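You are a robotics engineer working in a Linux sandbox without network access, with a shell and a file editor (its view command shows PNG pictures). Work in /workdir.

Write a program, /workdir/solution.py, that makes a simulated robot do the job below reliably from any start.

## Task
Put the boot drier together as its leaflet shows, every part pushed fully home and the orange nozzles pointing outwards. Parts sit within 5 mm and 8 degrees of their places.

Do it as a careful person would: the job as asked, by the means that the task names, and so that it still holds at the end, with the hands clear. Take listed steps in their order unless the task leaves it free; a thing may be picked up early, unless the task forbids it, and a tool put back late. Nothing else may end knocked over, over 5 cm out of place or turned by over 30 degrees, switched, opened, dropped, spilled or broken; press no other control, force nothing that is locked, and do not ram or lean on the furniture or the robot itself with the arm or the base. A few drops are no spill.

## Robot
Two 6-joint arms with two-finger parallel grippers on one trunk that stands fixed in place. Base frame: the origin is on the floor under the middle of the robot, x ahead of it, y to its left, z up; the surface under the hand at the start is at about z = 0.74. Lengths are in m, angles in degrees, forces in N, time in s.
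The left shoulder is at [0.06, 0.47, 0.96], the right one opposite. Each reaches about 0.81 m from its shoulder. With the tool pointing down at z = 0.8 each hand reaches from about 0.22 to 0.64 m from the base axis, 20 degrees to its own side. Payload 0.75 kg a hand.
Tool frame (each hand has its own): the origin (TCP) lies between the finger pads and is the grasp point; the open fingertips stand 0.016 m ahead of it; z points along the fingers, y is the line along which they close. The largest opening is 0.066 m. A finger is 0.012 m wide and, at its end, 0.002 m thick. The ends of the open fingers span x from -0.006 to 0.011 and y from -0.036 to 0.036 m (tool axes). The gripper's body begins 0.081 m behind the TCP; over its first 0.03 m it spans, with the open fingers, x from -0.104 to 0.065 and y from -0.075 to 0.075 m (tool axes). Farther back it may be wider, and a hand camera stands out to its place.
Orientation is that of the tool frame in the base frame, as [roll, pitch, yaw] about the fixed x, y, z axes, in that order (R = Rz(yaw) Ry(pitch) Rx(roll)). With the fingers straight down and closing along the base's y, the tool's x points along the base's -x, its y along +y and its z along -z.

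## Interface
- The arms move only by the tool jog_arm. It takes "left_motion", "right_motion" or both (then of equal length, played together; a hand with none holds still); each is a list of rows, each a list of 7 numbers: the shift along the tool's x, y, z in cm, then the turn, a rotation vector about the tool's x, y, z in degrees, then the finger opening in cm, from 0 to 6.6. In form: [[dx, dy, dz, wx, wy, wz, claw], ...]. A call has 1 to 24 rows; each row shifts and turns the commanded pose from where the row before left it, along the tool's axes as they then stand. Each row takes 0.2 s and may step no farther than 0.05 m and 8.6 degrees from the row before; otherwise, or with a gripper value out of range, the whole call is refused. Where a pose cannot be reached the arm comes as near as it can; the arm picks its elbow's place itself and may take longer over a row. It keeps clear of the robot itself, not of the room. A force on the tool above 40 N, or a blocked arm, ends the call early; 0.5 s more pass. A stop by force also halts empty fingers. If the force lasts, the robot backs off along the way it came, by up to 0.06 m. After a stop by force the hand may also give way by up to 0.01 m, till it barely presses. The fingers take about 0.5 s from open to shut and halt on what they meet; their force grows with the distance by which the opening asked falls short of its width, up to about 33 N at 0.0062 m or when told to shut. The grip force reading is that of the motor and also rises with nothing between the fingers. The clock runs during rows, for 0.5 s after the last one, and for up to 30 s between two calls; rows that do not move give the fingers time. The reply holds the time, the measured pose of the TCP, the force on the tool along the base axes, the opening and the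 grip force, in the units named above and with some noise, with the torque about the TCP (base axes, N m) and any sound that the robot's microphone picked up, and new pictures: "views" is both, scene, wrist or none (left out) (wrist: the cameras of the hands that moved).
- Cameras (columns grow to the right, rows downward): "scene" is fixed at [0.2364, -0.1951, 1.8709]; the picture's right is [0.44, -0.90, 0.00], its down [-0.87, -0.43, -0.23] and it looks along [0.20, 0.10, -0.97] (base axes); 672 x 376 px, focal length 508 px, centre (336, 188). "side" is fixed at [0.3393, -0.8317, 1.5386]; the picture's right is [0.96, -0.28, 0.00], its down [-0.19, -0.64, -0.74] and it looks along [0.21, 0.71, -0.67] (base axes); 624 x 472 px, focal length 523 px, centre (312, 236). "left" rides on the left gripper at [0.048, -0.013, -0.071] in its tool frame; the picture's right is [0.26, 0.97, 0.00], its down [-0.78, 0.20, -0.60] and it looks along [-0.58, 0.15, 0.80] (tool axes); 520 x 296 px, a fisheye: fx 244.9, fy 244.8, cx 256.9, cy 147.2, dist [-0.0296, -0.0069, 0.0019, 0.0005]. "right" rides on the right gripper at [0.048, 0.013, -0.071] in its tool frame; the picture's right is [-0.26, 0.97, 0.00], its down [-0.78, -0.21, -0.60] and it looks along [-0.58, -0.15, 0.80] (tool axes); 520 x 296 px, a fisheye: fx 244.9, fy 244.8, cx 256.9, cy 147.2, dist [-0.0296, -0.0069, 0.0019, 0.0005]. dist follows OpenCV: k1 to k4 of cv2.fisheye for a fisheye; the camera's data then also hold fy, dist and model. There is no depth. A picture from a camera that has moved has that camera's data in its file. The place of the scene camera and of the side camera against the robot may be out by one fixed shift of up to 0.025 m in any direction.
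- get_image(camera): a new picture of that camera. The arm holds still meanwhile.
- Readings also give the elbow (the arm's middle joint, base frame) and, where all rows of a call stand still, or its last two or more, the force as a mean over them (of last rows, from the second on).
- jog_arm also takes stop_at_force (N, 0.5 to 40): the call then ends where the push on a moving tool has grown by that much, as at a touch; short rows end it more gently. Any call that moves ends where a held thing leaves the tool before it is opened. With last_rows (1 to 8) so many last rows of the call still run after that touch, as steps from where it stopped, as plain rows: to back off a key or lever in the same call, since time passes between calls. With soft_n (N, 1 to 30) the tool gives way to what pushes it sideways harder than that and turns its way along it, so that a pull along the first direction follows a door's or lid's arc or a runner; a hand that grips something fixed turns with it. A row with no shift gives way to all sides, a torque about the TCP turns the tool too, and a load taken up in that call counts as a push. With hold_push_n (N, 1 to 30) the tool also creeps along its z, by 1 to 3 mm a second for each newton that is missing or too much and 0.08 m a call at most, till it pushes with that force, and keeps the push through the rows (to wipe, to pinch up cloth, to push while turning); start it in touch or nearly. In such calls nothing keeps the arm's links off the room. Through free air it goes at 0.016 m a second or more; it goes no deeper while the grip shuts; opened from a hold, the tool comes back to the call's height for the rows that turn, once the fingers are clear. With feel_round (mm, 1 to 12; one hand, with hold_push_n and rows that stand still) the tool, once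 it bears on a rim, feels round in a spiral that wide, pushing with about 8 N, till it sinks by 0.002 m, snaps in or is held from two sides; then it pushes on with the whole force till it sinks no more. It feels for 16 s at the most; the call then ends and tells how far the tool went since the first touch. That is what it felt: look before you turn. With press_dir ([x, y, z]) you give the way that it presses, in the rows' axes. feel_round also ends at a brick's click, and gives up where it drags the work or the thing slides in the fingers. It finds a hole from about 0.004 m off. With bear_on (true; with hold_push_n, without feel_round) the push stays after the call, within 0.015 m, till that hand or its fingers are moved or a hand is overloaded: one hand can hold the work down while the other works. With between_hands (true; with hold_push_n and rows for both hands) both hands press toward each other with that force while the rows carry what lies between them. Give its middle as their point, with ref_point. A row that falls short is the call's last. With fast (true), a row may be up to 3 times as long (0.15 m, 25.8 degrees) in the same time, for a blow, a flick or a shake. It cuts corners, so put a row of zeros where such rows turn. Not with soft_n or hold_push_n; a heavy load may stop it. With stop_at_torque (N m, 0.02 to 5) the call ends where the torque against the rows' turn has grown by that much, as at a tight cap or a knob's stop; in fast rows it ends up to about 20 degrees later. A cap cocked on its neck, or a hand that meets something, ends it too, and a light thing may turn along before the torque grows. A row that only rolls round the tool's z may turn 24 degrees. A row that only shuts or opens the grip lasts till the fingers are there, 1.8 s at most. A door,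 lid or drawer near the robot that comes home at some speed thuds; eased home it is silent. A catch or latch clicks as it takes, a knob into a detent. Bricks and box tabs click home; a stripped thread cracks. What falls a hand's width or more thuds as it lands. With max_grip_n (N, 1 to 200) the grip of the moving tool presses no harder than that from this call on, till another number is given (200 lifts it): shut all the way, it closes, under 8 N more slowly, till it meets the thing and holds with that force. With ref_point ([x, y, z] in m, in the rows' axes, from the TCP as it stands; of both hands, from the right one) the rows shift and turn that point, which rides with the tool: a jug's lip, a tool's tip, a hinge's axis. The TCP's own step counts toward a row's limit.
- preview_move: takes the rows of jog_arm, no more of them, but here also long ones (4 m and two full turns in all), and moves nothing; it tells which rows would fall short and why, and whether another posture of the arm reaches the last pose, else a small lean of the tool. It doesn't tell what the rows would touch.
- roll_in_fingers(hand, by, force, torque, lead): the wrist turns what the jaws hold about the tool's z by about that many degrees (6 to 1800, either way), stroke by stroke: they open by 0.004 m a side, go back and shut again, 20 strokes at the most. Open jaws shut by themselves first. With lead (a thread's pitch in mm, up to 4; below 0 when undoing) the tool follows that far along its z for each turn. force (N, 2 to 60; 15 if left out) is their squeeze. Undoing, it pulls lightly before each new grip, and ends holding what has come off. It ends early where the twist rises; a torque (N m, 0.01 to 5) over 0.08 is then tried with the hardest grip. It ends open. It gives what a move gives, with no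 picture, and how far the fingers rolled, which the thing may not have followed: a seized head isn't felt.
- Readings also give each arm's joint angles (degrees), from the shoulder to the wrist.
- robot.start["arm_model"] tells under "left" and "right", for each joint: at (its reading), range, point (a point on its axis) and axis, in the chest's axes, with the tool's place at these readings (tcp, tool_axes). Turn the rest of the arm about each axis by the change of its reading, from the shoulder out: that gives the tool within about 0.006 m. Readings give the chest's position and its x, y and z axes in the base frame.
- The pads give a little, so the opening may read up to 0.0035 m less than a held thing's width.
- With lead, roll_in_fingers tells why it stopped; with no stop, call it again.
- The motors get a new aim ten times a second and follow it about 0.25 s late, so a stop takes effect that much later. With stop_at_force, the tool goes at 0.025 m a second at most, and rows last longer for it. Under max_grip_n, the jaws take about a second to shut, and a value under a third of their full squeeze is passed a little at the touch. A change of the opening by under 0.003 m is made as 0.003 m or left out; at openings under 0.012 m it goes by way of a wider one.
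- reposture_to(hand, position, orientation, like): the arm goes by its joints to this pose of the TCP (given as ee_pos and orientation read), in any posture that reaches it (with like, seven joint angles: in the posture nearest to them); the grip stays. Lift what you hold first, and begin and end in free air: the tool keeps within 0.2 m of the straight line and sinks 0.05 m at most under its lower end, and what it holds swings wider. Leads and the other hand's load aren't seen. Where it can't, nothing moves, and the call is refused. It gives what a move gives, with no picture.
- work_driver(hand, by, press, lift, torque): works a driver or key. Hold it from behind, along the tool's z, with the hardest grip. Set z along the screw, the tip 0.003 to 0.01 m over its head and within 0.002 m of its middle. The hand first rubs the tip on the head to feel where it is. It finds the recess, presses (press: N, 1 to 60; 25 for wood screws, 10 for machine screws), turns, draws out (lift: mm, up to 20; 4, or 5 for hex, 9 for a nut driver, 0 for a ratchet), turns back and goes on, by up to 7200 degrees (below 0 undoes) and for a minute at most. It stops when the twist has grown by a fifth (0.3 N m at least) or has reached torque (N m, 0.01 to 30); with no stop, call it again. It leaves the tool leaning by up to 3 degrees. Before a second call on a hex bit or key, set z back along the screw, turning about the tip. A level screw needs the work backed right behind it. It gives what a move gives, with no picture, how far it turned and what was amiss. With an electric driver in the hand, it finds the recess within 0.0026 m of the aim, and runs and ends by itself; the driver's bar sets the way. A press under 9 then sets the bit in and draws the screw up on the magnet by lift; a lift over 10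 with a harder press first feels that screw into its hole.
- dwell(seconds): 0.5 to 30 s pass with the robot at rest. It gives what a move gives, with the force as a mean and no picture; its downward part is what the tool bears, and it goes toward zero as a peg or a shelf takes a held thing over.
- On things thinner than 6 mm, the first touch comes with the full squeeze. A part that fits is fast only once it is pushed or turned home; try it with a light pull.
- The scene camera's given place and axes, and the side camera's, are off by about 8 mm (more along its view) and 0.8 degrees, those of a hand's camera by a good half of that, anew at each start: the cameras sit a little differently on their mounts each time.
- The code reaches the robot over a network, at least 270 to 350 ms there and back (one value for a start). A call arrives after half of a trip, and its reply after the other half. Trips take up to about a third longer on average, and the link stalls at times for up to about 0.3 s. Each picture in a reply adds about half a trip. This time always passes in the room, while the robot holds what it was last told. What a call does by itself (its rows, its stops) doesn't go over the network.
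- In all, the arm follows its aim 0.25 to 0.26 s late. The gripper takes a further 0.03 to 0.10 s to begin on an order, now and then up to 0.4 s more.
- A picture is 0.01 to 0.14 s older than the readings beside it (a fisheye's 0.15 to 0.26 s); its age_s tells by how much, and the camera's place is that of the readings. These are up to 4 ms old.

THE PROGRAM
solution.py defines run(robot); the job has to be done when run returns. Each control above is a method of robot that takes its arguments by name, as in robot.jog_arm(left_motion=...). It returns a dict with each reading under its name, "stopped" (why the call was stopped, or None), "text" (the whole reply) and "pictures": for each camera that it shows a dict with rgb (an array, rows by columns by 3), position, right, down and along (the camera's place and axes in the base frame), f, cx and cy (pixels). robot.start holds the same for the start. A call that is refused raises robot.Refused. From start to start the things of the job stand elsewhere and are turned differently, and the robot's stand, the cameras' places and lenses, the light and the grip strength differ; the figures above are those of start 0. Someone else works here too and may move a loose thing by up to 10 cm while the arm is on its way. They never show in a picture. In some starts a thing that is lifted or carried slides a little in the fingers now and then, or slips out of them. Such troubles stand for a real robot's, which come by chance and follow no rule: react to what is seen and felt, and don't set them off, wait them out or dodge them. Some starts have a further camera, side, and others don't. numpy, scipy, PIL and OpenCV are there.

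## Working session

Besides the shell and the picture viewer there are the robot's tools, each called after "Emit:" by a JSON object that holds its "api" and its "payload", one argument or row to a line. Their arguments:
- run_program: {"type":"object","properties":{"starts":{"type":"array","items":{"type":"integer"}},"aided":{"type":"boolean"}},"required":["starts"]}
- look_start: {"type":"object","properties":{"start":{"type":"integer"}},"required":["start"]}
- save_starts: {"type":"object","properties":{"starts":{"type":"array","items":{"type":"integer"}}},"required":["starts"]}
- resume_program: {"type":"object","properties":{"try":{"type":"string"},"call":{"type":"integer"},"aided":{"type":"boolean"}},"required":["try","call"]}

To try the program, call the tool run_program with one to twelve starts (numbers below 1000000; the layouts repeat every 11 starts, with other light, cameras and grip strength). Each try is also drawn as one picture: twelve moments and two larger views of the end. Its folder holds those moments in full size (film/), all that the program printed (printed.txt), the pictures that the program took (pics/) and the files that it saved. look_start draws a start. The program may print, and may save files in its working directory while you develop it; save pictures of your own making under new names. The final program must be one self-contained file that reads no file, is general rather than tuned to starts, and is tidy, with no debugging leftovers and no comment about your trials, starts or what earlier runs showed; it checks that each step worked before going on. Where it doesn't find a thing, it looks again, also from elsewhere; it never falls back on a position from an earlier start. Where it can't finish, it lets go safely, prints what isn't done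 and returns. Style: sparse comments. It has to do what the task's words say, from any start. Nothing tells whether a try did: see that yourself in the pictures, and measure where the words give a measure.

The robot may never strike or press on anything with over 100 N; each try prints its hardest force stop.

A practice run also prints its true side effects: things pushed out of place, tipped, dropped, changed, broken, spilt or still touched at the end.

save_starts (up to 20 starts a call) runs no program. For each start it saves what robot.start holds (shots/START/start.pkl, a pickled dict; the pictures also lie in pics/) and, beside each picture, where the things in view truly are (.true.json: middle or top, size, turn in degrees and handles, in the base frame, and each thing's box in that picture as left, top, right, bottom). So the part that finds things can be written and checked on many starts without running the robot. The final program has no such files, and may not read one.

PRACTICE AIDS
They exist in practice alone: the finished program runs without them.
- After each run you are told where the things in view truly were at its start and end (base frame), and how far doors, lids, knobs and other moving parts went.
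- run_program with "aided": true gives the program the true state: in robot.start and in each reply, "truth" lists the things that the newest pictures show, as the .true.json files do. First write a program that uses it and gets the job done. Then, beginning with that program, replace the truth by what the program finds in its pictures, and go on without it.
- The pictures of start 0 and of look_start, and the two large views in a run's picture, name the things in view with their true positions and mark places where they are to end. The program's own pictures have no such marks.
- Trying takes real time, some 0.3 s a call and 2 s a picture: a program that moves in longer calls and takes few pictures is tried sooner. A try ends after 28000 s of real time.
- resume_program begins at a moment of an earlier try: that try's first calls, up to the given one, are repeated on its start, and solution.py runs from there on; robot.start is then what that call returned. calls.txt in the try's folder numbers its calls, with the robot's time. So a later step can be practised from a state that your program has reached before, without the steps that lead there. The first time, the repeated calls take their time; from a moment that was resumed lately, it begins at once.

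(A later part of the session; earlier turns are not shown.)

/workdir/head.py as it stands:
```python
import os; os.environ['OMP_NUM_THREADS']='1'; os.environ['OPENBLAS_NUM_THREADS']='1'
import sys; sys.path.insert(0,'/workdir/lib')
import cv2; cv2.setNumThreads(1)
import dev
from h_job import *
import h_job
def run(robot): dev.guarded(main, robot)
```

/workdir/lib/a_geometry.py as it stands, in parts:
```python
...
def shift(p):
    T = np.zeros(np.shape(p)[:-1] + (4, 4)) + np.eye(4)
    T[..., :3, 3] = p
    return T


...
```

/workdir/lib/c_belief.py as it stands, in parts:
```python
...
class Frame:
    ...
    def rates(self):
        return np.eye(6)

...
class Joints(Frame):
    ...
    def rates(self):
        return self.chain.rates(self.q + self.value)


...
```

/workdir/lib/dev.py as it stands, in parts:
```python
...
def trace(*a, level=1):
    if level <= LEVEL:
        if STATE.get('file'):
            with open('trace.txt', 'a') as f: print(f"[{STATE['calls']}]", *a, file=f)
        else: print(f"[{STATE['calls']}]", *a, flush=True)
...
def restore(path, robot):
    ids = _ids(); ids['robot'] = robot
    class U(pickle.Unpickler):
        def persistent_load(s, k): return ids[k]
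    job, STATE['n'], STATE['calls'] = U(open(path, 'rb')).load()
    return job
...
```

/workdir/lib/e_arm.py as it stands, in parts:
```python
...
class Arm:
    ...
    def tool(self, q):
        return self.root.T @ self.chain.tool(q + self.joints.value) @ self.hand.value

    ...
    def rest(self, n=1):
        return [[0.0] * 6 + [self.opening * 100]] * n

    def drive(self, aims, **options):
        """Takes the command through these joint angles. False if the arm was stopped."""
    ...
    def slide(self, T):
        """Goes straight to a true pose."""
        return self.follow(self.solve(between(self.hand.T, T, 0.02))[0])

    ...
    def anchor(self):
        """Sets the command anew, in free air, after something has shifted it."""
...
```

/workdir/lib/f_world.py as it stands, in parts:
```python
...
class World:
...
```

```bash
cd /workdir; cat > tmp/t19.py <<'E'
import sys,pickle; sys.path[:0]=['/workdir/lib']
from h_job import *
D=pickle.load(open('/workdir/runs/008_start11/log.pkl','rb'))
class F: start=D['start']
W=World(F); last=None
for n,h,aim,q,f,m,st in pickle.load(open(sys.argv[1]+'/loads.pkl','rb')):
    c=W.arms[h].chain; T=c.tool(q); J=c.rates(q)*57.296; R=T[:3,:3]
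    tau=J.T@np.r_[f@R,m@R]
    if last is not None and int(sys.argv[2])<=n<=int(sys.argv[3]): print(n,' | '.join(f"{aim[j]-last[0][j]:5.2f} {q[j]-last[1][j]:5.2f} {aim[j]-q[j]:5.2f} {tau[j]:5.1f}" for j in (0,1,2,4)))
    last=aim,q
E
echo "daim dq load tau  for j1 j2 j3 j5"; python tmp/t19.py runs/013_start22 197 250
```

```text
daim dq load tau  for j1 j2 j3 j5
198 -0.06 -0.03 -0.22  -0.5 |  0.34  0.22 -0.44  -1.1 |  1.88  0.90 -0.50  -0.8 | -1.78 -1.29  0.16  -0.0
199  0.00  0.02 -0.24  -0.1 |  0.00  0.25 -0.69  -0.1 |  0.19  0.16 -0.46   0.8 | -0.15 -0.00  0.01   0.8
200  0.00 -0.07 -0.18   0.2 |  0.00  0.24 -0.93   0.6 |  0.00 -0.11 -0.35   1.5 | -0.16 -0.17  0.02   1.1
201  0.00  0.07 -0.24  -0.8 | -1.26 -0.17 -2.01   0.8 |  0.00  0.03 -0.38  -1.4 |  0.50  0.30  0.21  -1.8
202  0.00 -0.00 -0.24  -0.7 | -0.19 -0.06 -2.14   0.9 |  0.00  0.01 -0.39  -1.7 | -0.42 -0.17 -0.04  -2.0
203 -0.09 -0.27 -0.06  -0.1 |  1.66  0.55 -1.04  -0.9 |  1.30  0.53  0.38  -0.6 | -1.58 -0.90 -0.72   0.1
204  0.32  0.05  0.22  -0.3 | -1.75 -0.60 -2.18   2.4 | -2.90 -1.61 -0.92   1.0 |  2.79  2.07 -0.01  -0.6
205  0.07  0.07  0.22   0.0 |  0.10 -0.09 -1.99   2.2 | -1.32 -1.32 -0.92   1.2 |  1.16  1.24 -0.09  -0.2
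206  0.08  0.10  0.19   0.0 |  1.57  0.02 -0.45   0.9 |  2.45  2.67 -1.14   1.5 | -2.26 -2.53  0.18   0.8
207  0.00  0.03  0.16  -0.1 |  0.00  0.03 -0.48   0.8 | -0.82 -0.57 -1.39   1.6 |  0.20  0.21  0.18   1.0
208 -0.01  0.01  0.15  -0.5 |  0.52  0.27 -0.22  -5.4 |  1.77  0.18  0.20  -4.3 | -1.71 -0.76 -0.77  -0.6
209 -0.01 -0.04  0.17  -0.1 | -1.76 -0.04 -1.95   2.1 | -2.83 -1.54 -1.09   1.0 |  2.75  1.91  0.07  -0.3
210  0.10  0.04  0.24  -0.0 |  0.01 -0.04 -1.91   1.9 | -1.32 -1.58 -0.83   1.6 |  1.17  1.30 -0.06   0.3
211  0.03  0.13  0.14   0.2 |  1.65  0.05 -0.31  -0.1 |  2.63  2.80 -1.01   0.6 | -2.22 -2.80  0.52   0.6
212  0.00  0.00  0.14  -0.1 |  0.00  0.10 -0.40   0.0 |  0.00 -0.07 -0.94   0.5 |  0.22  0.20  0.54   0.3
213  0.00  0.00  0.14  -0.1 |  0.00  0.00 -0.40  -0.1 |  0.00  0.00 -0.94   0.3 |  0.03  0.00  0.57   0.3
214  0.00  0.00  0.14  -0.2 |  0.00  0.00 -0.40  -0.4 |  0.00  0.00 -0.94   0.1 |  0.02  0.00  0.59   0.3
215  0.00  0.00  0.14  -0.1 |  0.00  0.00 -0.40   0.2 |  0.00  0.00 -0.94   0.5 |  0.01  0.00  0.60   0.3
216 -0.35 -0.01 -0.19  -0.5 |  0.45 -0.13  0.18  -5.8 |  1.09  0.54 -0.39  -4.3 | -1.46 -0.72 -0.14  -0.5
217  0.00 -0.07 -0.12   0.6 | -0.39  0.38 -0.60   1.1 | -2.80 -2.27 -0.91   3.1 |  2.73  2.64 -0.05   2.2
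218  0.41  0.06  0.23  -0.0 | -1.28  0.09 -1.96   1.9 | -1.34 -1.22 -1.03   0.9 |  1.17  1.14 -0.02  -0.3
219  0.01 -0.01  0.24  -0.8 |  0.00 -0.01 -1.95  -0.5 |  2.54  1.04  0.47  -2.5 | -2.34 -1.72 -0.64  -2.0
220  0.00 -0.00  0.25  -0.4 |  0.00  0.02 -1.97  -0.5 |  0.60  1.15 -0.08  -2.9 | -0.34 -1.03  0.04  -2.4
221  0.00  0.01  0.23  -0.3 | -0.06 -0.08 -1.94   1.1 |  0.00  0.27 -0.35   0.1 |  0.34  0.40 -0.02  -0.6
222  0.00  0.01  0.22  -1.0 | -0.16  0.02 -2.12  -0.2 |  0.00  0.08 -0.43  -3.1 | -0.54 -0.71  0.14  -2.7
223  0.00  0.03  0.19  -0.7 | -0.14 -0.24 -2.02  -0.0 |  0.00  0.10 -0.53  -2.9 |  0.34  0.17  0.30  -2.6
224 -0.04 -0.02  0.17  -0.3 |  1.99  0.04 -0.08  -6.8 |  1.44  0.56  0.35  -4.6 | -1.53 -0.47 -0.77  -0.0
225 -0.02  0.02  0.13   0.7 | -0.38 -0.01 -0.45   2.2 | -2.85 -1.28 -1.22   3.7 |  2.74  1.58  0.39   2.2
226 -0.54 -0.54  0.12   0.3 | -2.33 -0.40 -2.38   1.6 |  0.49 -0.16 -0.57   0.3 |  0.50  1.01 -0.12  -0.8
227  0.48  0.33  0.27  -0.4 |  0.06 -0.25 -2.07  -0.4 |  2.25  1.49  0.19  -2.8 | -2.19 -1.93 -0.38  -2.3
228  0.00  0.07  0.20  -1.0 |  0.00 -0.06 -2.01  -0.2 |  0.32  0.44  0.08  -2.9 | -0.27 -0.52 -0.14  -2.5
229  0.00  0.01  0.19  -0.5 |  0.00 -0.03 -1.98   1.1 |  0.00  0.50 -0.42  -0.7 |  0.26  0.10  0.02  -1.3
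230  0.00 -0.00  0.20  -0.3 | -0.38 -0.44 -1.92  -0.2 |  0.00  0.05 -0.47  -3.0 | -0.67 -0.81  0.16  -2.6
231  0.00 -0.04  0.23   0.1 |  0.00  0.05 -1.96   0.5 |  0.00 -0.03 -0.44  -0.5 |  0.50  0.61  0.05  -0.8
232 -0.38  0.03 -0.18   0.1 |  2.32  0.43 -0.08  -1.3 |  1.26  1.46 -0.65  -1.4 | -1.45 -1.95  0.56  -0.5
233  0.00 -0.13 -0.05   0.5 | -0.41  0.41 -0.90   0.9 | -2.80 -1.70 -1.75   0.7 |  2.71  2.11  1.16  -0.2
234 -0.07 -0.09 -0.03   0.4 | -1.72 -0.44 -2.18   2.0 | -0.59 -1.49 -0.85   1.4 |  0.89  2.04  0.01   0.0
235 -0.02 -0.01 -0.04  -0.1 |  1.51  0.07 -0.74  -1.1 |  2.02  0.99  0.19  -1.0 | -2.07 -1.85 -0.21  -0.2
236  0.00 -0.02 -0.01   0.1 |  0.00  0.01 -0.74  -0.8 |  0.13  0.45 -0.13  -0.7 | -0.01 -0.20 -0.02  -0.1
237  0.01  0.04 -0.05   0.1 |  0.31  0.01 -0.44  -1.1 |  1.42  1.96 -0.68  -1.5 | -1.74 -2.18  0.43  -0.8
238 -0.03 -0.03 -0.05   0.3 | -1.82 -0.16 -2.10   2.4 | -2.82 -2.42 -1.08   1.1 |  2.70  2.96  0.17  -0.4
239 -0.05  0.01 -0.12   0.3 | -0.32 -0.53 -1.89   2.3 | -0.59 -0.25 -1.41   1.3 |  0.89  0.81  0.25  -0.2
240 -0.05 -0.05 -0.12  -0.2 |  1.81  0.49 -0.58  -1.1 |  1.94  0.50  0.02  -0.9 | -1.87 -1.22 -0.40  -0.2
241  0.00  0.01 -0.13  -0.1 |  0.19  0.16 -0.55  -1.1 |  0.00  0.35 -0.33  -0.9 |  0.11 -0.44  0.15  -0.2
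242 -0.12 -0.03 -0.22  -0.2 |  0.00  0.05 -0.60  -1.0 |  0.00 -0.07 -0.26  -0.7 |  0.11  0.08  0.18  -0.0
243 -0.06 -0.09 -0.18   0.2 |  0.00  0.01 -0.60  -0.4 |  0.00 -0.07 -0.19  -0.2 |  0.06  0.08  0.16   0.0
244  0.00 -0.02 -0.16   0.4 |  0.00  0.03 -0.63  -1.0 |  0.00  0.33 -0.52  -1.0 |  0.06 -0.03  0.26  -0.3
245  0.40 -0.13  0.37  -1.1 |  0.12 -0.41 -0.10  -5.7 |  1.66  0.84  0.29  -4.0 | -2.01 -0.75 -1.00  -0.2
246  0.00 -0.01  0.38   0.3 | -0.43  0.41 -0.95   1.9 | -2.87 -0.89 -1.68   2.6 |  2.71  1.29  0.42   1.2
247  0.12  0.20  0.30   0.5 |  0.65  0.14 -0.44   1.4 | -2.29 -2.15 -1.83   3.1 |  1.55  1.33  0.64   2.1
248  0.10 -0.02  0.42  -0.0 |  0.30  0.35 -0.49  -1.0 |  1.69  0.45 -0.58  -0.6 | -1.77 -1.32  0.20   0.0
249  0.08  0.05  0.45   0.3 |  0.00  0.04 -0.53  -0.5 |  0.11  0.35 -0.82  -0.7 | -0.01 -0.17  0.36  -0.4
250  0.06  0.08  0.43  -0.7 |  0.29  0.20 -0.44  -6.0 |  1.46  0.05  0.59  -4.3 | -1.74 -0.52 -0.86  -0.2
```

```bash
cd /workdir; cat head.py - > solution.py <<'E'
def main(robot):
    job=dev.restore('/workdir/runs/011_start22/ck/195.pkl',robot); arm=job.arms['left']; part=arm.held
    arm.slide(shift(Z*0.04)@arm.hand.T); arm.anchor(); a0=arm.aim.copy()
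    show=lambda s: trace(s,(arm.aim-arm.q).round(2))
    for d in ([0,1.6,2.5,0,-2.2,0],[0,0,0,0,0,0],[0,0,2.5,0,-2.2,0],[0,0,0,0,0,0]):
        arm.drive([a0+d]); show(str(d))
        for k in range(2): arm.jog(arm.rest(3)); show('  rest')
        for k in range(2): arm.jog([[s*0.002,0,0,0,0,0,0] for s in (1,-1)*3]); show('  tiny')
    for d in ([0,1.6,2.5,0,-2.2,0],[0,0,0,0,0,0],[0,0,2.5,0,-2.2,0],[0,0,0,0,0,0]):
        arm.drive(np.linspace(arm.aim,a0+d,13)[1:]); show('slow'+str(d))
        arm.jog(arm.rest(3)); show('  rest')
E
```

```text
(no output)
```

Emit:
{"api": "resume_program", "payload": {
  "try": "011_start22",
  "call": 195
}}

```text
start 22: the program ran to its end; ended at 411 s after 30 calls; force stops 0; side effects: boots long1 is still touched; picture: runs/014_start22/film.png
truly, at the start (base frame, m): boot drier base middle [0.587, 0.042, 0.777], turned -83.0 degrees; long pipe middle [0.582, 0.335, 0.823], turned -89.0 degrees; short pipe middle [0.492, 0.334, 0.788], turned -89.0 degrees; boot nozzle middle [0.526, -0.228, 0.783], turned -84.0 degrees; glove paddle middle [0.442, -0.241, 0.788], turned -84.0 degrees; long pipe middle [0.583, 0.245, 0.823], turned -89.0 degrees; short pipe middle [0.493, 0.244, 0.788], turned -89.0 degrees; boot nozzle middle [0.537, -0.333, 0.783], turned -84.0 degrees; glove paddle middle [0.467, -0.325, 0.788], turned -45.0 degrees; charcoal filter middle [0.631, -0.273, 0.774], turned -84.0 degrees; nozzle tray middle [0.542, -0.283, 0.748], turned -84.0 degrees; pipe tray middle [0.538, 0.289, 0.746], turned -89.0 degrees
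truly, at the end (base frame, m): boot drier base middle [0.293, -0.002, 0.777], turned -89.0 degrees; long pipe middle [0.47, -0.112, 0.761], turned -123.0 degrees; short pipe middle [0.492, 0.334, 0.788], turned -89.0 degrees; boot nozzle middle [0.534, -0.259, 0.768], turned -88.0 degrees; glove paddle middle [0.442, -0.241, 0.788], turned -84.0 degrees; long pipe middle [0.332, 0.068, 0.933], turned 91.0 degrees; short pipe middle [0.493, 0.244, 0.788], turned -89.0 degrees; boot nozzle middle [0.538, -0.341, 0.783], turned -92.0 degrees; glove paddle middle [0.467, -0.325, 0.788], turned -45.0 degrees; charcoal filter middle [0.297, -0.001, 0.79], turned -89.0 degrees; pipe tray middle [0.538, 0.289, 0.746], turned -89.0 degrees; yellow t-shirt middle [0.583, -0.551, 0.772], its own corners (two of the hem, then the upper outer ends) [[0.504, -0.555, 0.741], [0.576, -0.547, 0.741], [0.632, -0.649, 0.741], [0.528, -0.474, 0.741]], the middle of its top edge [0.667, -0.573, 0.745], 21% lying open
```

```bash
cd /workdir; cut -c1-200 runs/014_start22/trace.txt
```

```text
[198] [0, 1.6, 2.5, 0, -2.2, 0] [ 0.09 -0.63 -0.31  0.15  0.04 -0.05]
[199]   rest [ 0.09 -0.63 -0.33  0.15  0.06 -0.04]
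[200]   rest [ 0.09 -0.63 -0.33  0.15  0.06 -0.04]
[201]   tiny [ 0.09 -0.63 -0.33  0.15  0.06 -0.04]
[202]   tiny [ 0.09 -0.63 -0.33  0.15  0.06 -0.04]
[203] [0, 0, 0, 0, 0, 0] [ 0.03 -2.2  -0.48  0.08 -0.07 -0.13]
[204]   rest [ 0.03 -2.2  -0.48  0.08 -0.07 -0.13]
[205]   rest [ 0.03 -2.2  -0.48  0.08 -0.07 -0.13]
[206]   tiny [ 0.03 -2.2  -0.48  0.08 -0.07 -0.13]
[207]   tiny [ 0.03 -2.2  -0.48  0.08 -0.07 -0.13]
[208] [0, 0, 2.5, 0, -2.2, 0] [-0.01 -2.11  0.12  0.14 -0.13 -0.17]
[209]   rest [-0.01 -2.11  0.12  0.14 -0.13 -0.17]
[210]   rest [-0.01 -2.11  0.12  0.14 -0.13 -0.17]
[211]   tiny [-0.01 -2.11  0.12  0.14 -0.13 -0.17]
[212]   tiny [-0.01 -2.11  0.12  0.14 -0.13 -0.17]
[213] [0, 0, 0, 0, 0, 0] [-0.02 -1.92 -1.31  0.05  0.37 -0.16]
[214]   rest [-0.02 -1.92 -1.31  0.05  0.37 -0.16]
[215]   rest [-0.02 -1.92 -1.31  0.05  0.37 -0.16]
[216]   tiny [-0.02 -1.92 -1.31  0.05  0.37 -0.16]
[217]   tiny [-0.02 -1.92 -1.31  0.05  0.37 -0.16]
[218] slow[0, 1.6, 2.5, 0, -2.2, 0] [ 0.01 -0.49 -0.39  0.2   0.28 -0.13]
[219]   rest [ 0.01 -0.49 -0.39  0.2   0.28 -0.13]
[220] slow[0, 0, 0, 0, 0, 0] [-0.01 -2.21 -1.02  0.08  0.14 -0.15]
[221]   rest [ 0.03 -2.23 -0.79  0.04 -0.02 -0.06]
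[222] slow[0, 0, 2.5, 0, -2.2, 0] [-0.01 -2.08 -0.24  0.08  0.11 -0.01]
[223]   rest [-0.01 -2.08 -0.24  0.08  0.11 -0.01]
[224] slow[0, 0, 0, 0, 0, 0] [ 0.02 -1.89 -0.76  0.06 -0.06  0.04]
[225]   rest [ 0.02 -1.89 -0.76  0.06 -0.06  0.04]
```

```bash
cd /workdir; cat head.py - > solution.py <<'E'
def main(robot):
    job=dev.restore('/workdir/runs/011_start22/ck/195.pkl',robot); arm=job.arms['left']; part=arm.held
    arm.slide(shift(Z*0.04)@arm.hand.T); arm.anchor(); a0=arm.aim.copy()
    show=lambda s: trace(s,(arm.aim-arm.q).round(2))
    for j,st in ((4,0.06),(5,0.15)):
        out=[]; q0=arm.q
        for k in range(16): arm.drive([arm.aim+np.eye(6)[j]*st]); out.append((arm.q-q0)[j])
        trace(j,st,np.round(out,2))
    arm.drive([a0+[0,1.6,0,0,0,0]]); arm.drive([a0]); show('zero')
    for d in ([0,0,2.5,0,-2.2,0],[0,0,0,0,0,0])*2:
        arm.drive([a0+d]); show(str(d))
        arm.drive([a0+d+np.eye(6)[1]*s for s in (0.3,0)*3]); show('  dither j2')
        arm.drive([a0+d+np.eye(6)[5]*s for s in (1,0)*3]); show('  dither j6')
E
```

```text
(no output)
```

Emit:
{"api": "resume_program", "payload": {
  "try": "011_start22",
  "call": 195
}}

```text
start 22: the program ran to its end; ended at 425 s after 48 calls; force stops 0; side effects: boots long1 is still touched; picture: runs/015_start22/film.png
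truly, at the start (base frame, m): boot drier base middle [0.587, 0.042, 0.777], turned -83.0 degrees; long pipe middle [0.582, 0.335, 0.823], turned -89.0 degrees; short pipe middle [0.492, 0.334, 0.788], turned -89.0 degrees; boot nozzle middle [0.526, -0.228, 0.783], turned -84.0 degrees; glove paddle middle [0.442, -0.241, 0.788], turned -84.0 degrees; long pipe middle [0.583, 0.245, 0.823], turned -89.0 degrees; short pipe middle [0.493, 0.244, 0.788], turned -89.0 degrees; boot nozzle middle [0.537, -0.333, 0.783], turned -84.0 degrees; glove paddle middle [0.467, -0.325, 0.788], turned -45.0 degrees; charcoal filter middle [0.631, -0.273, 0.774], turned -84.0 degrees; nozzle tray middle [0.542, -0.283, 0.748], turned -84.0 degrees; pipe tray middle [0.538, 0.289, 0.746], turned -89.0 degrees
truly, at the end (base frame, m): boot drier base middle [0.293, -0.002, 0.777], turned -89.0 degrees; long pipe middle [0.47, -0.112, 0.761], turned -123.0 degrees; short pipe middle [0.492, 0.334, 0.788], turned -89.0 degrees; boot nozzle middle [0.534, -0.259, 0.768], turned -88.0 degrees; glove paddle middle [0.442, -0.241, 0.788], turned -84.0 degrees; long pipe middle [0.333, 0.068, 0.932], turned 91.0 degrees; short pipe middle [0.493, 0.244, 0.788], turned -89.0 degrees; boot nozzle middle [0.538, -0.341, 0.783], turned -92.0 degrees; glove paddle middle [0.467, -0.325, 0.788], turned -45.0 degrees; charcoal filter middle [0.297, -0.001, 0.79], turned -89.0 degrees; pipe tray middle [0.538, 0.289, 0.746], turned -89.0 degrees; yellow t-shirt middle [0.583, -0.551, 0.772], its own corners (two of the hem, then the upper outer ends) [[0.504, -0.555, 0.741], [0.576, -0.547, 0.741], [0.632, -0.649, 0.741], [0.528, -0.474, 0.741]], the middle of its top edge [0.667, -0.573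, 0.745], 21% lying open
```

```bash
cd /workdir; cut -c1-200 runs/015_start22/trace.txt
```

```text
[213] 4 0.06 [ 0.    0.   -0.01 -0.01 -0.12  0.23  0.21  0.21  0.27  0.27  0.67  0.6   0.6   0.6   0.6   0.99]
[229] 5 0.15 [-0.01 -0.01  0.41  0.39  0.39  0.41  0.41  0.68  0.7   0.9   1.11  1.48  1.48  1.48  1.85  1.85]
[231] zero [ 0.03 -2.35 -0.26  0.26 -0.13 -0.29]
[232] [0, 0, 2.5, 0, -2.2, 0] [ 0.08 -2.2  -0.52  0.2   0.43  0.  ]
[233]   dither j2 [ 0.05 -2.04 -0.71  0.17  0.34 -0.02]
[234]   dither j6 [ 0.05 -1.91 -0.65  0.13 -0.02 -0.35]
[235] [0, 0, 0, 0, 0, 0] [ 0.04 -1.89 -1.1   0.2   0.33 -0.31]
[236]   dither j2 [ 0.02 -1.96 -0.54  0.19 -0.3   0.05]
[237]   dither j6 [ 0.05 -1.8  -0.84  0.13  0.28 -0.29]
[238] [0, 0, 2.5, 0, -2.2, 0] [ 0.03 -1.97 -0.2   0.21  0.05 -0.16]
[239]   dither j2 [ 0.05 -1.93 -0.35  0.15  0.07 -0.03]
[240]   dither j6 [ 0.03 -1.88 -0.68  0.26  0.16 -0.26]
[241] [0, 0, 0, 0, 0, 0] [ 0.04 -1.86 -1.74  0.32  0.99 -0.16]
[242]   dither j2 [ 0.05 -1.88 -0.8   0.25 -0.03 -0.06]
[243]   dither j6 [ 0.03 -1.96 -0.56  0.28  0.12 -0.22]
```

```bash
cd /workdir; ls; wc -l lib/*.py; cat head.py; cat lib/a_geometry.py lib/b_shapes.py
```

```text
head.py
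lib
old
pics
runs
shots
solution.py
src
start0
tmp
tools.py
  124 lib/a_geometry.py
  173 lib/b_shapes.py
  104 lib/c_belief.py
  244 lib/d_vision.py
   82 lib/dev.py
  197 lib/e_arm.py
  245 lib/f_world.py
  127 lib/g_plan.py
  265 lib/h_job.py
 1561 total
import os; os.environ['OMP_NUM_THREADS']='1'; os.environ['OPENBLAS_NUM_THREADS']='1'
import sys; sys.path.insert(0,'/workdir/lib')
import cv2; cv2.setNumThreads(1)
import dev
from h_job import *
import h_job
def run(robot): dev.guarded(main, robot)
import cv2
import numpy as np
from scipy.spatial import ConvexHull, cKDTree
from scipy.spatial.transform import Rotation

# ---------------------------------------------------------------- geometry

X, Y, Z = np.eye(3)


def unit(v):
    return v / np.maximum(np.linalg.norm(v, axis=-1, keepdims=True), 1e-12)


def skew(v):
    return np.array([[0, -v[2], v[1]], [v[2], 0, -v[0]], [-v[1], v[0], 0]])


def shift(p):
    T = np.zeros(np.shape(p)[:-1] + (4, 4)) + np.eye(4)
    T[..., :3, 3] = p
    return T


def turn(axis, degrees):
    K, a = np.zeros((4, 4)), np.radians(degrees)[..., None, None]
    K[:3, :3] = skew(axis)
    return np.eye(4) + np.sin(a) * K + (1 - np.cos(a)) * (K @ K)


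def pose(R, p=(0, 0, 0)):
    T = shift(p)
    T[:3, :3] = R
    return T


def small(d):
    return pose(cv2.Rodrigues(np.array(d[3:], float))[0], d[:3])


def gap(A, B):
    """The shift and the rotation vector that lead from pose A to pose B, along A's axes."""
    D = inv(A) @ B
    return np.r_[D[:3, 3], Rotation.from_matrix(D[:3, :3]).as_rotvec()]


def inv(T):
    return np.linalg.inv(T)


def apply(T, P):
    return P @ T[:3, :3].T + T[:3, 3] if T.ndim == 2 else P @ T[:, :3, :3].swapaxes(1, 2) + T[:, None, :3, 3]


def adjoint(T):
    A = np.zeros((6, 6))
    A[:3, :3] = A[3:, 3:] = T[:3, :3]
    A[:3, 3:] = skew(T[:3, 3]) @ T[:3, :3]
    return A


def heading(v):
    return np.degrees(np.arctan2(v[..., 1], v[..., 0]))


def lean(T):
    return np.degrees(np.arccos(np.clip(T[..., 2, 2], -1, 1)))


def spread(mm, degrees):
    return np.diag(np.r_[np.ones(3) * mm / 1000, np.radians(np.ones(3) * degrees)] ** 2)


def world_spread(T, mm, degrees):
    """A spread that is given along the world's axes, along those of T."""
    A = adjoint(pose(T[:3, :3].T))
    return A @ spread(mm, degrees) @ A.T


def between(A, B, step):
    d = gap(A, B)
    n = int(np.ceil(max(np.linalg.norm(d[:3]) / step, np.linalg.norm(d[3:]) * 0.3 / step, 1)))
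    return np.array([A @ small(d * k / n) for k in range(1, n + 1)])


class Chain:
    """Kinematics of an arm with a spherical wrist, from its shoulder."""
    USED = [0, 1, 3, 4, 5, 6]

    def __init__(self, start, side):
        model = start["arm_model"][side]
        chest = pose(np.array(start["chest axes"]).T, start["chest position"])
        at = apply(chest, np.array([*model["point"], model["tcp"]]))
        self.shoulder, self.limits = at[1], np.array(model["range"])[self.USED]
        self.upper, self.fore, self.hand = (np.linalg.norm(at[a] - at[b]) for a, b in ((1, 3), (3, 5), (5, 7)))
        self.axis = Z * np.sign(model["axis"][0][2])
        self.bend = np.degrees(np.arccos((at[3] - at[1])[2] / self.upper)) - model["at"][1]

    def links(self, q):
        """Poses of the upper arm, the forearm, the wrist and the tool."""
        q = np.moveaxis(q, -1, 0)
        upper = turn(self.axis, q[0]) @ turn(Y, q[1] + self.bend)
        fore = upper @ shift(Z * self.upper) @ turn(Y, q[2] - self.bend)
        wrist = fore @ shift(Z * self.fore) @ turn(self.axis, q[3]) @ turn(Y, q[4])
        return upper, fore, wrist, wrist @ turn(self.axis, q[5]) @ shift(Z * self.hand)

    def tool(self, q):
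        return self.links(q)[3]

    def rates(self, q):
        """The tool's motion along its own axes for a degree of each joint."""
        D = inv(self.tool(q)) @ self.tool(q + np.eye(6) * 1e-3)
        return np.vstack([D[:, :3, 3].T, D[:, 2, 1], D[:, 0, 2], D[:, 1, 0]]) / 1e-3

    def solve(self, T):
        """Joint angles for tool poses, and the reach that is left."""
        w = T[..., :3, 3] - T[..., :3, 2] * self.hand
        d, a, b = np.linalg.norm(w, axis=-1), self.upper, self.fore
        acos = lambda c: np.degrees(np.arccos(np.clip(c, -1, 1)))
        lift = acos(w[..., 2] / d) - acos((d * d + a * a - b * b) / (2 * a * d)) - self.bend
        elbow = acos((d * d - a * a - b * b) / (2 * a * b)) + self.bend
        M, s = turn(Y, -lift - elbow) @ turn(Z, -heading(w)) @ T, self.axis[2]
        roll = heading(M[..., 2, :2] * [-1, 1])
        return np.stack([s * heading(w), lift, elbow, s * heading(M[..., :2, 2]), acos(M[..., 2, 2]), s * roll], -1), a + b - d
from a_geometry import *

# ---------------------------------------------------------------- shapes, built in mm

DARK, LIGHT, ORANGE, TEAL, GREEN = range(5)
BASE_TOP, SPIGOT, LONG, SHORT = 55.0, 19.5, 158.0, 88.0


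def ring(a, b, r, z, x=0.0, y=0.0):
    """Corners of a rounded rectangle, a by b."""
    t = np.radians(np.add.outer([0, 90, 180, 270], [0, 30, 60, 90] if r > 0 else [45]))
    c = np.array([[1, 1], [-1, 1], [-1, -1], [1, -1]])[:, None] * [a / 2 - r, b / 2 - r]
    p = (c + r * np.stack([np.cos(t), np.sin(t)], -1)).reshape(-1, 2) + [x, y]
    return np.c_[p, np.full(len(p), z)]


def upright(width, low, high, x, y):
    return np.array([[x + s * width / 2, y, z] for s, z in ((-1, low), (1, low), (1, high), (-1, high))])


class Shape:
    """Convex solids, with points along their edges and along the borders of their marks."""

    def __init__(self, tone, step=3.0):
        self.tone, self.step, self.solids, self.boxes, self.corners, self.rows = tone, step, [], [], [], []

    def edge(self, a, b, n1, n2, out, tone):
        length = np.linalg.norm(b - a)
        n = max(1, int(round(length / self.step)))
        for t in (np.arange(n) + 0.5) / n:
            self.rows.append([*(a + (b - a) * t) / 1000, *unit(b - a), *n1, *n2, *out, tone, length / n / 1000])

    def solid(self, *rings, edges=True):
        V = np.vstack(rings).astype(float)
        hull = ConvexHull(V)
        planes = hull.equations[np.unique(hull.equations.round(4), axis=0, return_index=True)[1]]
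        self.solids.append((planes[:, :3], planes[:, 3] / 1000))
        self.boxes.append(np.array([V.max(0) + V.min(0), V.max(0) - V.min(0)]) / 2000)
        self.corners.append(V / 1000)
        for i, (corners, neighbours) in enumerate(zip(hull.simplices, hull.neighbors)):
            for k, j in enumerate(neighbours):
                n1, n2 = hull.equations[i, :3], hull.equations[j, :3]
                if edges and j > i and n1 @ n2 < 0.99999:
                    self.edge(V[corners[k - 1]], V[corners[k - 2]], n1, n2, n1 + n2, self.tone)
        return self

    def mark(self, V, normal, tone=DARK, sides=None, inward=False):
        for k in range(len(V)) if sides is None else sides:
            a, b = V[k], V[(k + 1) % len(V)]
            out = unit(np.cross(b - a, normal))
            self.edge(a, b, normal, normal, out * np.sign(out @ (a - V.mean(0))) * (-1 if inward else 1), tone)
        return self

    def spigot(self, x, y, z):
        top = z + SPIGOT
        self.solid(ring(34.5, 26.5, 3, z, x, y), ring(34.5, 26.5, 3, top - 2, x, y), ring(30.5, 22.5, 2, top, x, y))
        for at, width in ((-12.4, 4.2), (-6, 3.5), (0, 3.5), (6, 3.5), (12.4, 4.2)):
            self.mark(ring(width, 21, 0, top - 1.4, x + at, y), Z)
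        return self

    def done(self):
        A = np.array(self.rows).reshape(-1, 17)
        self.P, self.D, self.N1, self.N2, self.out = (A[:, i:i + 3] for i in range(0, 15, 3))
        self.tones, self.length = A[:, 15].astype(int), A[:, 16]
        self.flat, self.V = np.all(self.N1 == self.N2, axis=1), np.vstack(self.corners)
        self.middle = np.average([b[0] for b in self.boxes], 0, [b[1].prod() for b in self.boxes])
        return self


def base_shape():
    S = Shape(LIGHT, 4.0).solid(ring(240, 150, 8, 3), ring(240, 150, 8, BASE_TOP - 4), ring(232, 142, 6, BASE_TOP),
                                ring(234, 144, 6, 0))
    for x in (-70, 70):
        S.spigot(x, -40, BASE_TOP).spigot(x, 40, BASE_TOP)
    return S.mark(ring(14.5, 70.4, 0, BASE_TOP), Z).mark(upright(201, 12, 41.5, 0, -75), -Y).done()


def pipe_shape(height):
    return Shape(DARK).solid(ring(42, 34, 5, 0), ring(42, 34, 5, height - SPIGOT)).spigot(0, 0, height - SPIGOT).done()


def paddle_shape():
    R = [ring(*r) for r in ((42, 34, 5, 0), (42, 34, 5, 23), (53.5, 16, 5, 41), (54.2, 15.5, 5, 71),
                            (45.5, 13.5, 5, 82), (23, 8.5, 3, 88))]
    S = Shape(TEAL).solid(*R[:2]).solid(*R[1:3]).solid(*R[2:])
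    for side in (-1, 1):
        for x in (-15, -5, 5, 15):
            S.mark(upright(2.6, 46, 70, x, side * 8), side * Y, sides=(1, 3))
    return S.done()


def nozzle_shape():
    def section(outer, inner, width, r=4.5, rim=0.0):
        a, b = np.array([outer[0], 0, outer[1]]), np.array([inner[0], 0, inner[1]])
        p = ring(np.linalg.norm(b - a) - 2 * rim, width - 2 * rim, r, 0)
        return (a + b) / 2 + p[:, :1] * unit(b - a) + p[:, 1:2] * Y

    mouth = ((38.5, 77.5), (49, 54), 31.5)
    R = [ring(42, 34, 4.5, 0), ring(42, 34, 4.5, 23), section((-17, 43), (20.5, 30), 34), section((-5, 58), (24, 39.5), 36),
         section((12.5, 69), (30, 44), 35), section(*mouth)]
    S = Shape(ORANGE)
    for a, b in zip(R, R[1:]):
        S.solid(a, b)
    return S.mark(section(*mouth, 0, 2.5), unit(np.array([23.5, 0, 10.5]))).done()


def filter_shape():
    S = Shape(GREEN, 2.5).solid(ring(14, 69.5, 1, 0), ring(14, 69.5, 1, 40))
    S.solid(ring(11.5, 35.5, 1, 40), ring(11.5, 35.5, 1, 60))
    for side in (-1, 1):
        S.mark(upright(58, 6, 35.5, 0, side * 7)[:, [1, 0, 2]], side * X, GREEN, inward=True)
    return S.done()


def tray_shape(a, b, height):
    return Shape(LIGHT, 6.0).solid(ring(a, b, 12, 0), ring(a, b, 12, height)).done()


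def fingers_shape(width):
    S = Shape(DARK, 2.0)
    for side in (-1, 1):
        place = lambda points: (np.array(points) + Y * width * 500) * [1, side, 1]
        S.solid(place([(x, y, 16) for x in (-3.1, 6.9) for y in (0, 2.25)]),
                place([(18.6, 24.7, -40), (18.6, 26, -40), (-27.7, 6.8, -56), (-27.7, 33.5, -56), (18.6, 8, -56), (18.6, 26, -56)]))
        S.solid(place([(17.4 + 9 * np.cos(a), y, -49.8 + 9 * np.sin(a)) for a in np.arange(18) * np.pi / 9 for y in (8, 26)]))
        S.solid(place([(x, y, z) for x in (-16, 18) for y in (7, 27) for z in (-57, -85)]), edges=False)
    return S.done()


def block_shape(*boxes):
    """Boxes (x from, x to, y from, y to, z from, z to) that hide things or stand in the way."""
    S = Shape(DARK)
    for b in boxes:
        S.solid([(x, y, z) for x in b[:2] for y in b[2:4] for z in b[4:]], edges=False)
    return S.done()


class Solid:
    def __init__(self, T, shape):
        self.T, self.shape = T, shape


def cast(origin, rays, bodies):
    """Distance, body number and tone of the first solid that each ray meets."""
    far, who = np.full(len(rays), np.inf), np.full(len(rays), -1)
    for k, body in enumerate(bodies):
        o, D = (origin - body.T[:3, 3]) @ body.T[:3, :3], rays @ body.T[:3, :3]
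        for (N, d), (middle, half) in zip(body.shape.solids, body.shape.boxes):
            along = D @ (middle - o)
            i = np.flatnonzero((middle - o) @ (middle - o) - np.maximum(along, 0) ** 2 < half @ half)
            if len(i):
                slope = D[i] @ N.T
                s = -(N @ o + d) / np.where(np.abs(slope) < 1e-9, 1e-9, slope)
                enter = np.where(slope < -1e-9, s, -np.inf).max(1)
                leave = np.where(slope >= -1e-9, s, np.inf).min(1)
                hit = (enter < leave) & (enter > 0) & (enter < far[i])
                far[i[hit]], who[i[hit]] = enter[hit], k
    return far, who, np.array([b.shape.tone for b in bodies] + [-1])[who]


def distance(points, bodies):
    """How far points are from the nearest of these bodies, at the least, and up to 0.1 m."""
    far = np.full(points.shape[:-1], 0.1)
    for body in bodies:
        P = (points - body.T[:3, 3]) @ body.T[:3, :3]
        near = np.all((P > body.shape.V.min(0) - 0.1) & (P < body.shape.V.max(0) + 0.1), axis=-1)
        P = P[near]
        for (N, d), (middle, half) in zip(body.shape.solids, body.shape.boxes) if len(P) else ():
            outside = np.linalg.norm(np.maximum(np.abs(P - middle) - half, 0), axis=-1)
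            close = outside < 0.04
            outside[close] = np.maximum((P[close] @ N.T + d).max(-1), outside[close] - (outside[close] == 0))
            far[near] = np.minimum(far[near], outside)
    return far
```

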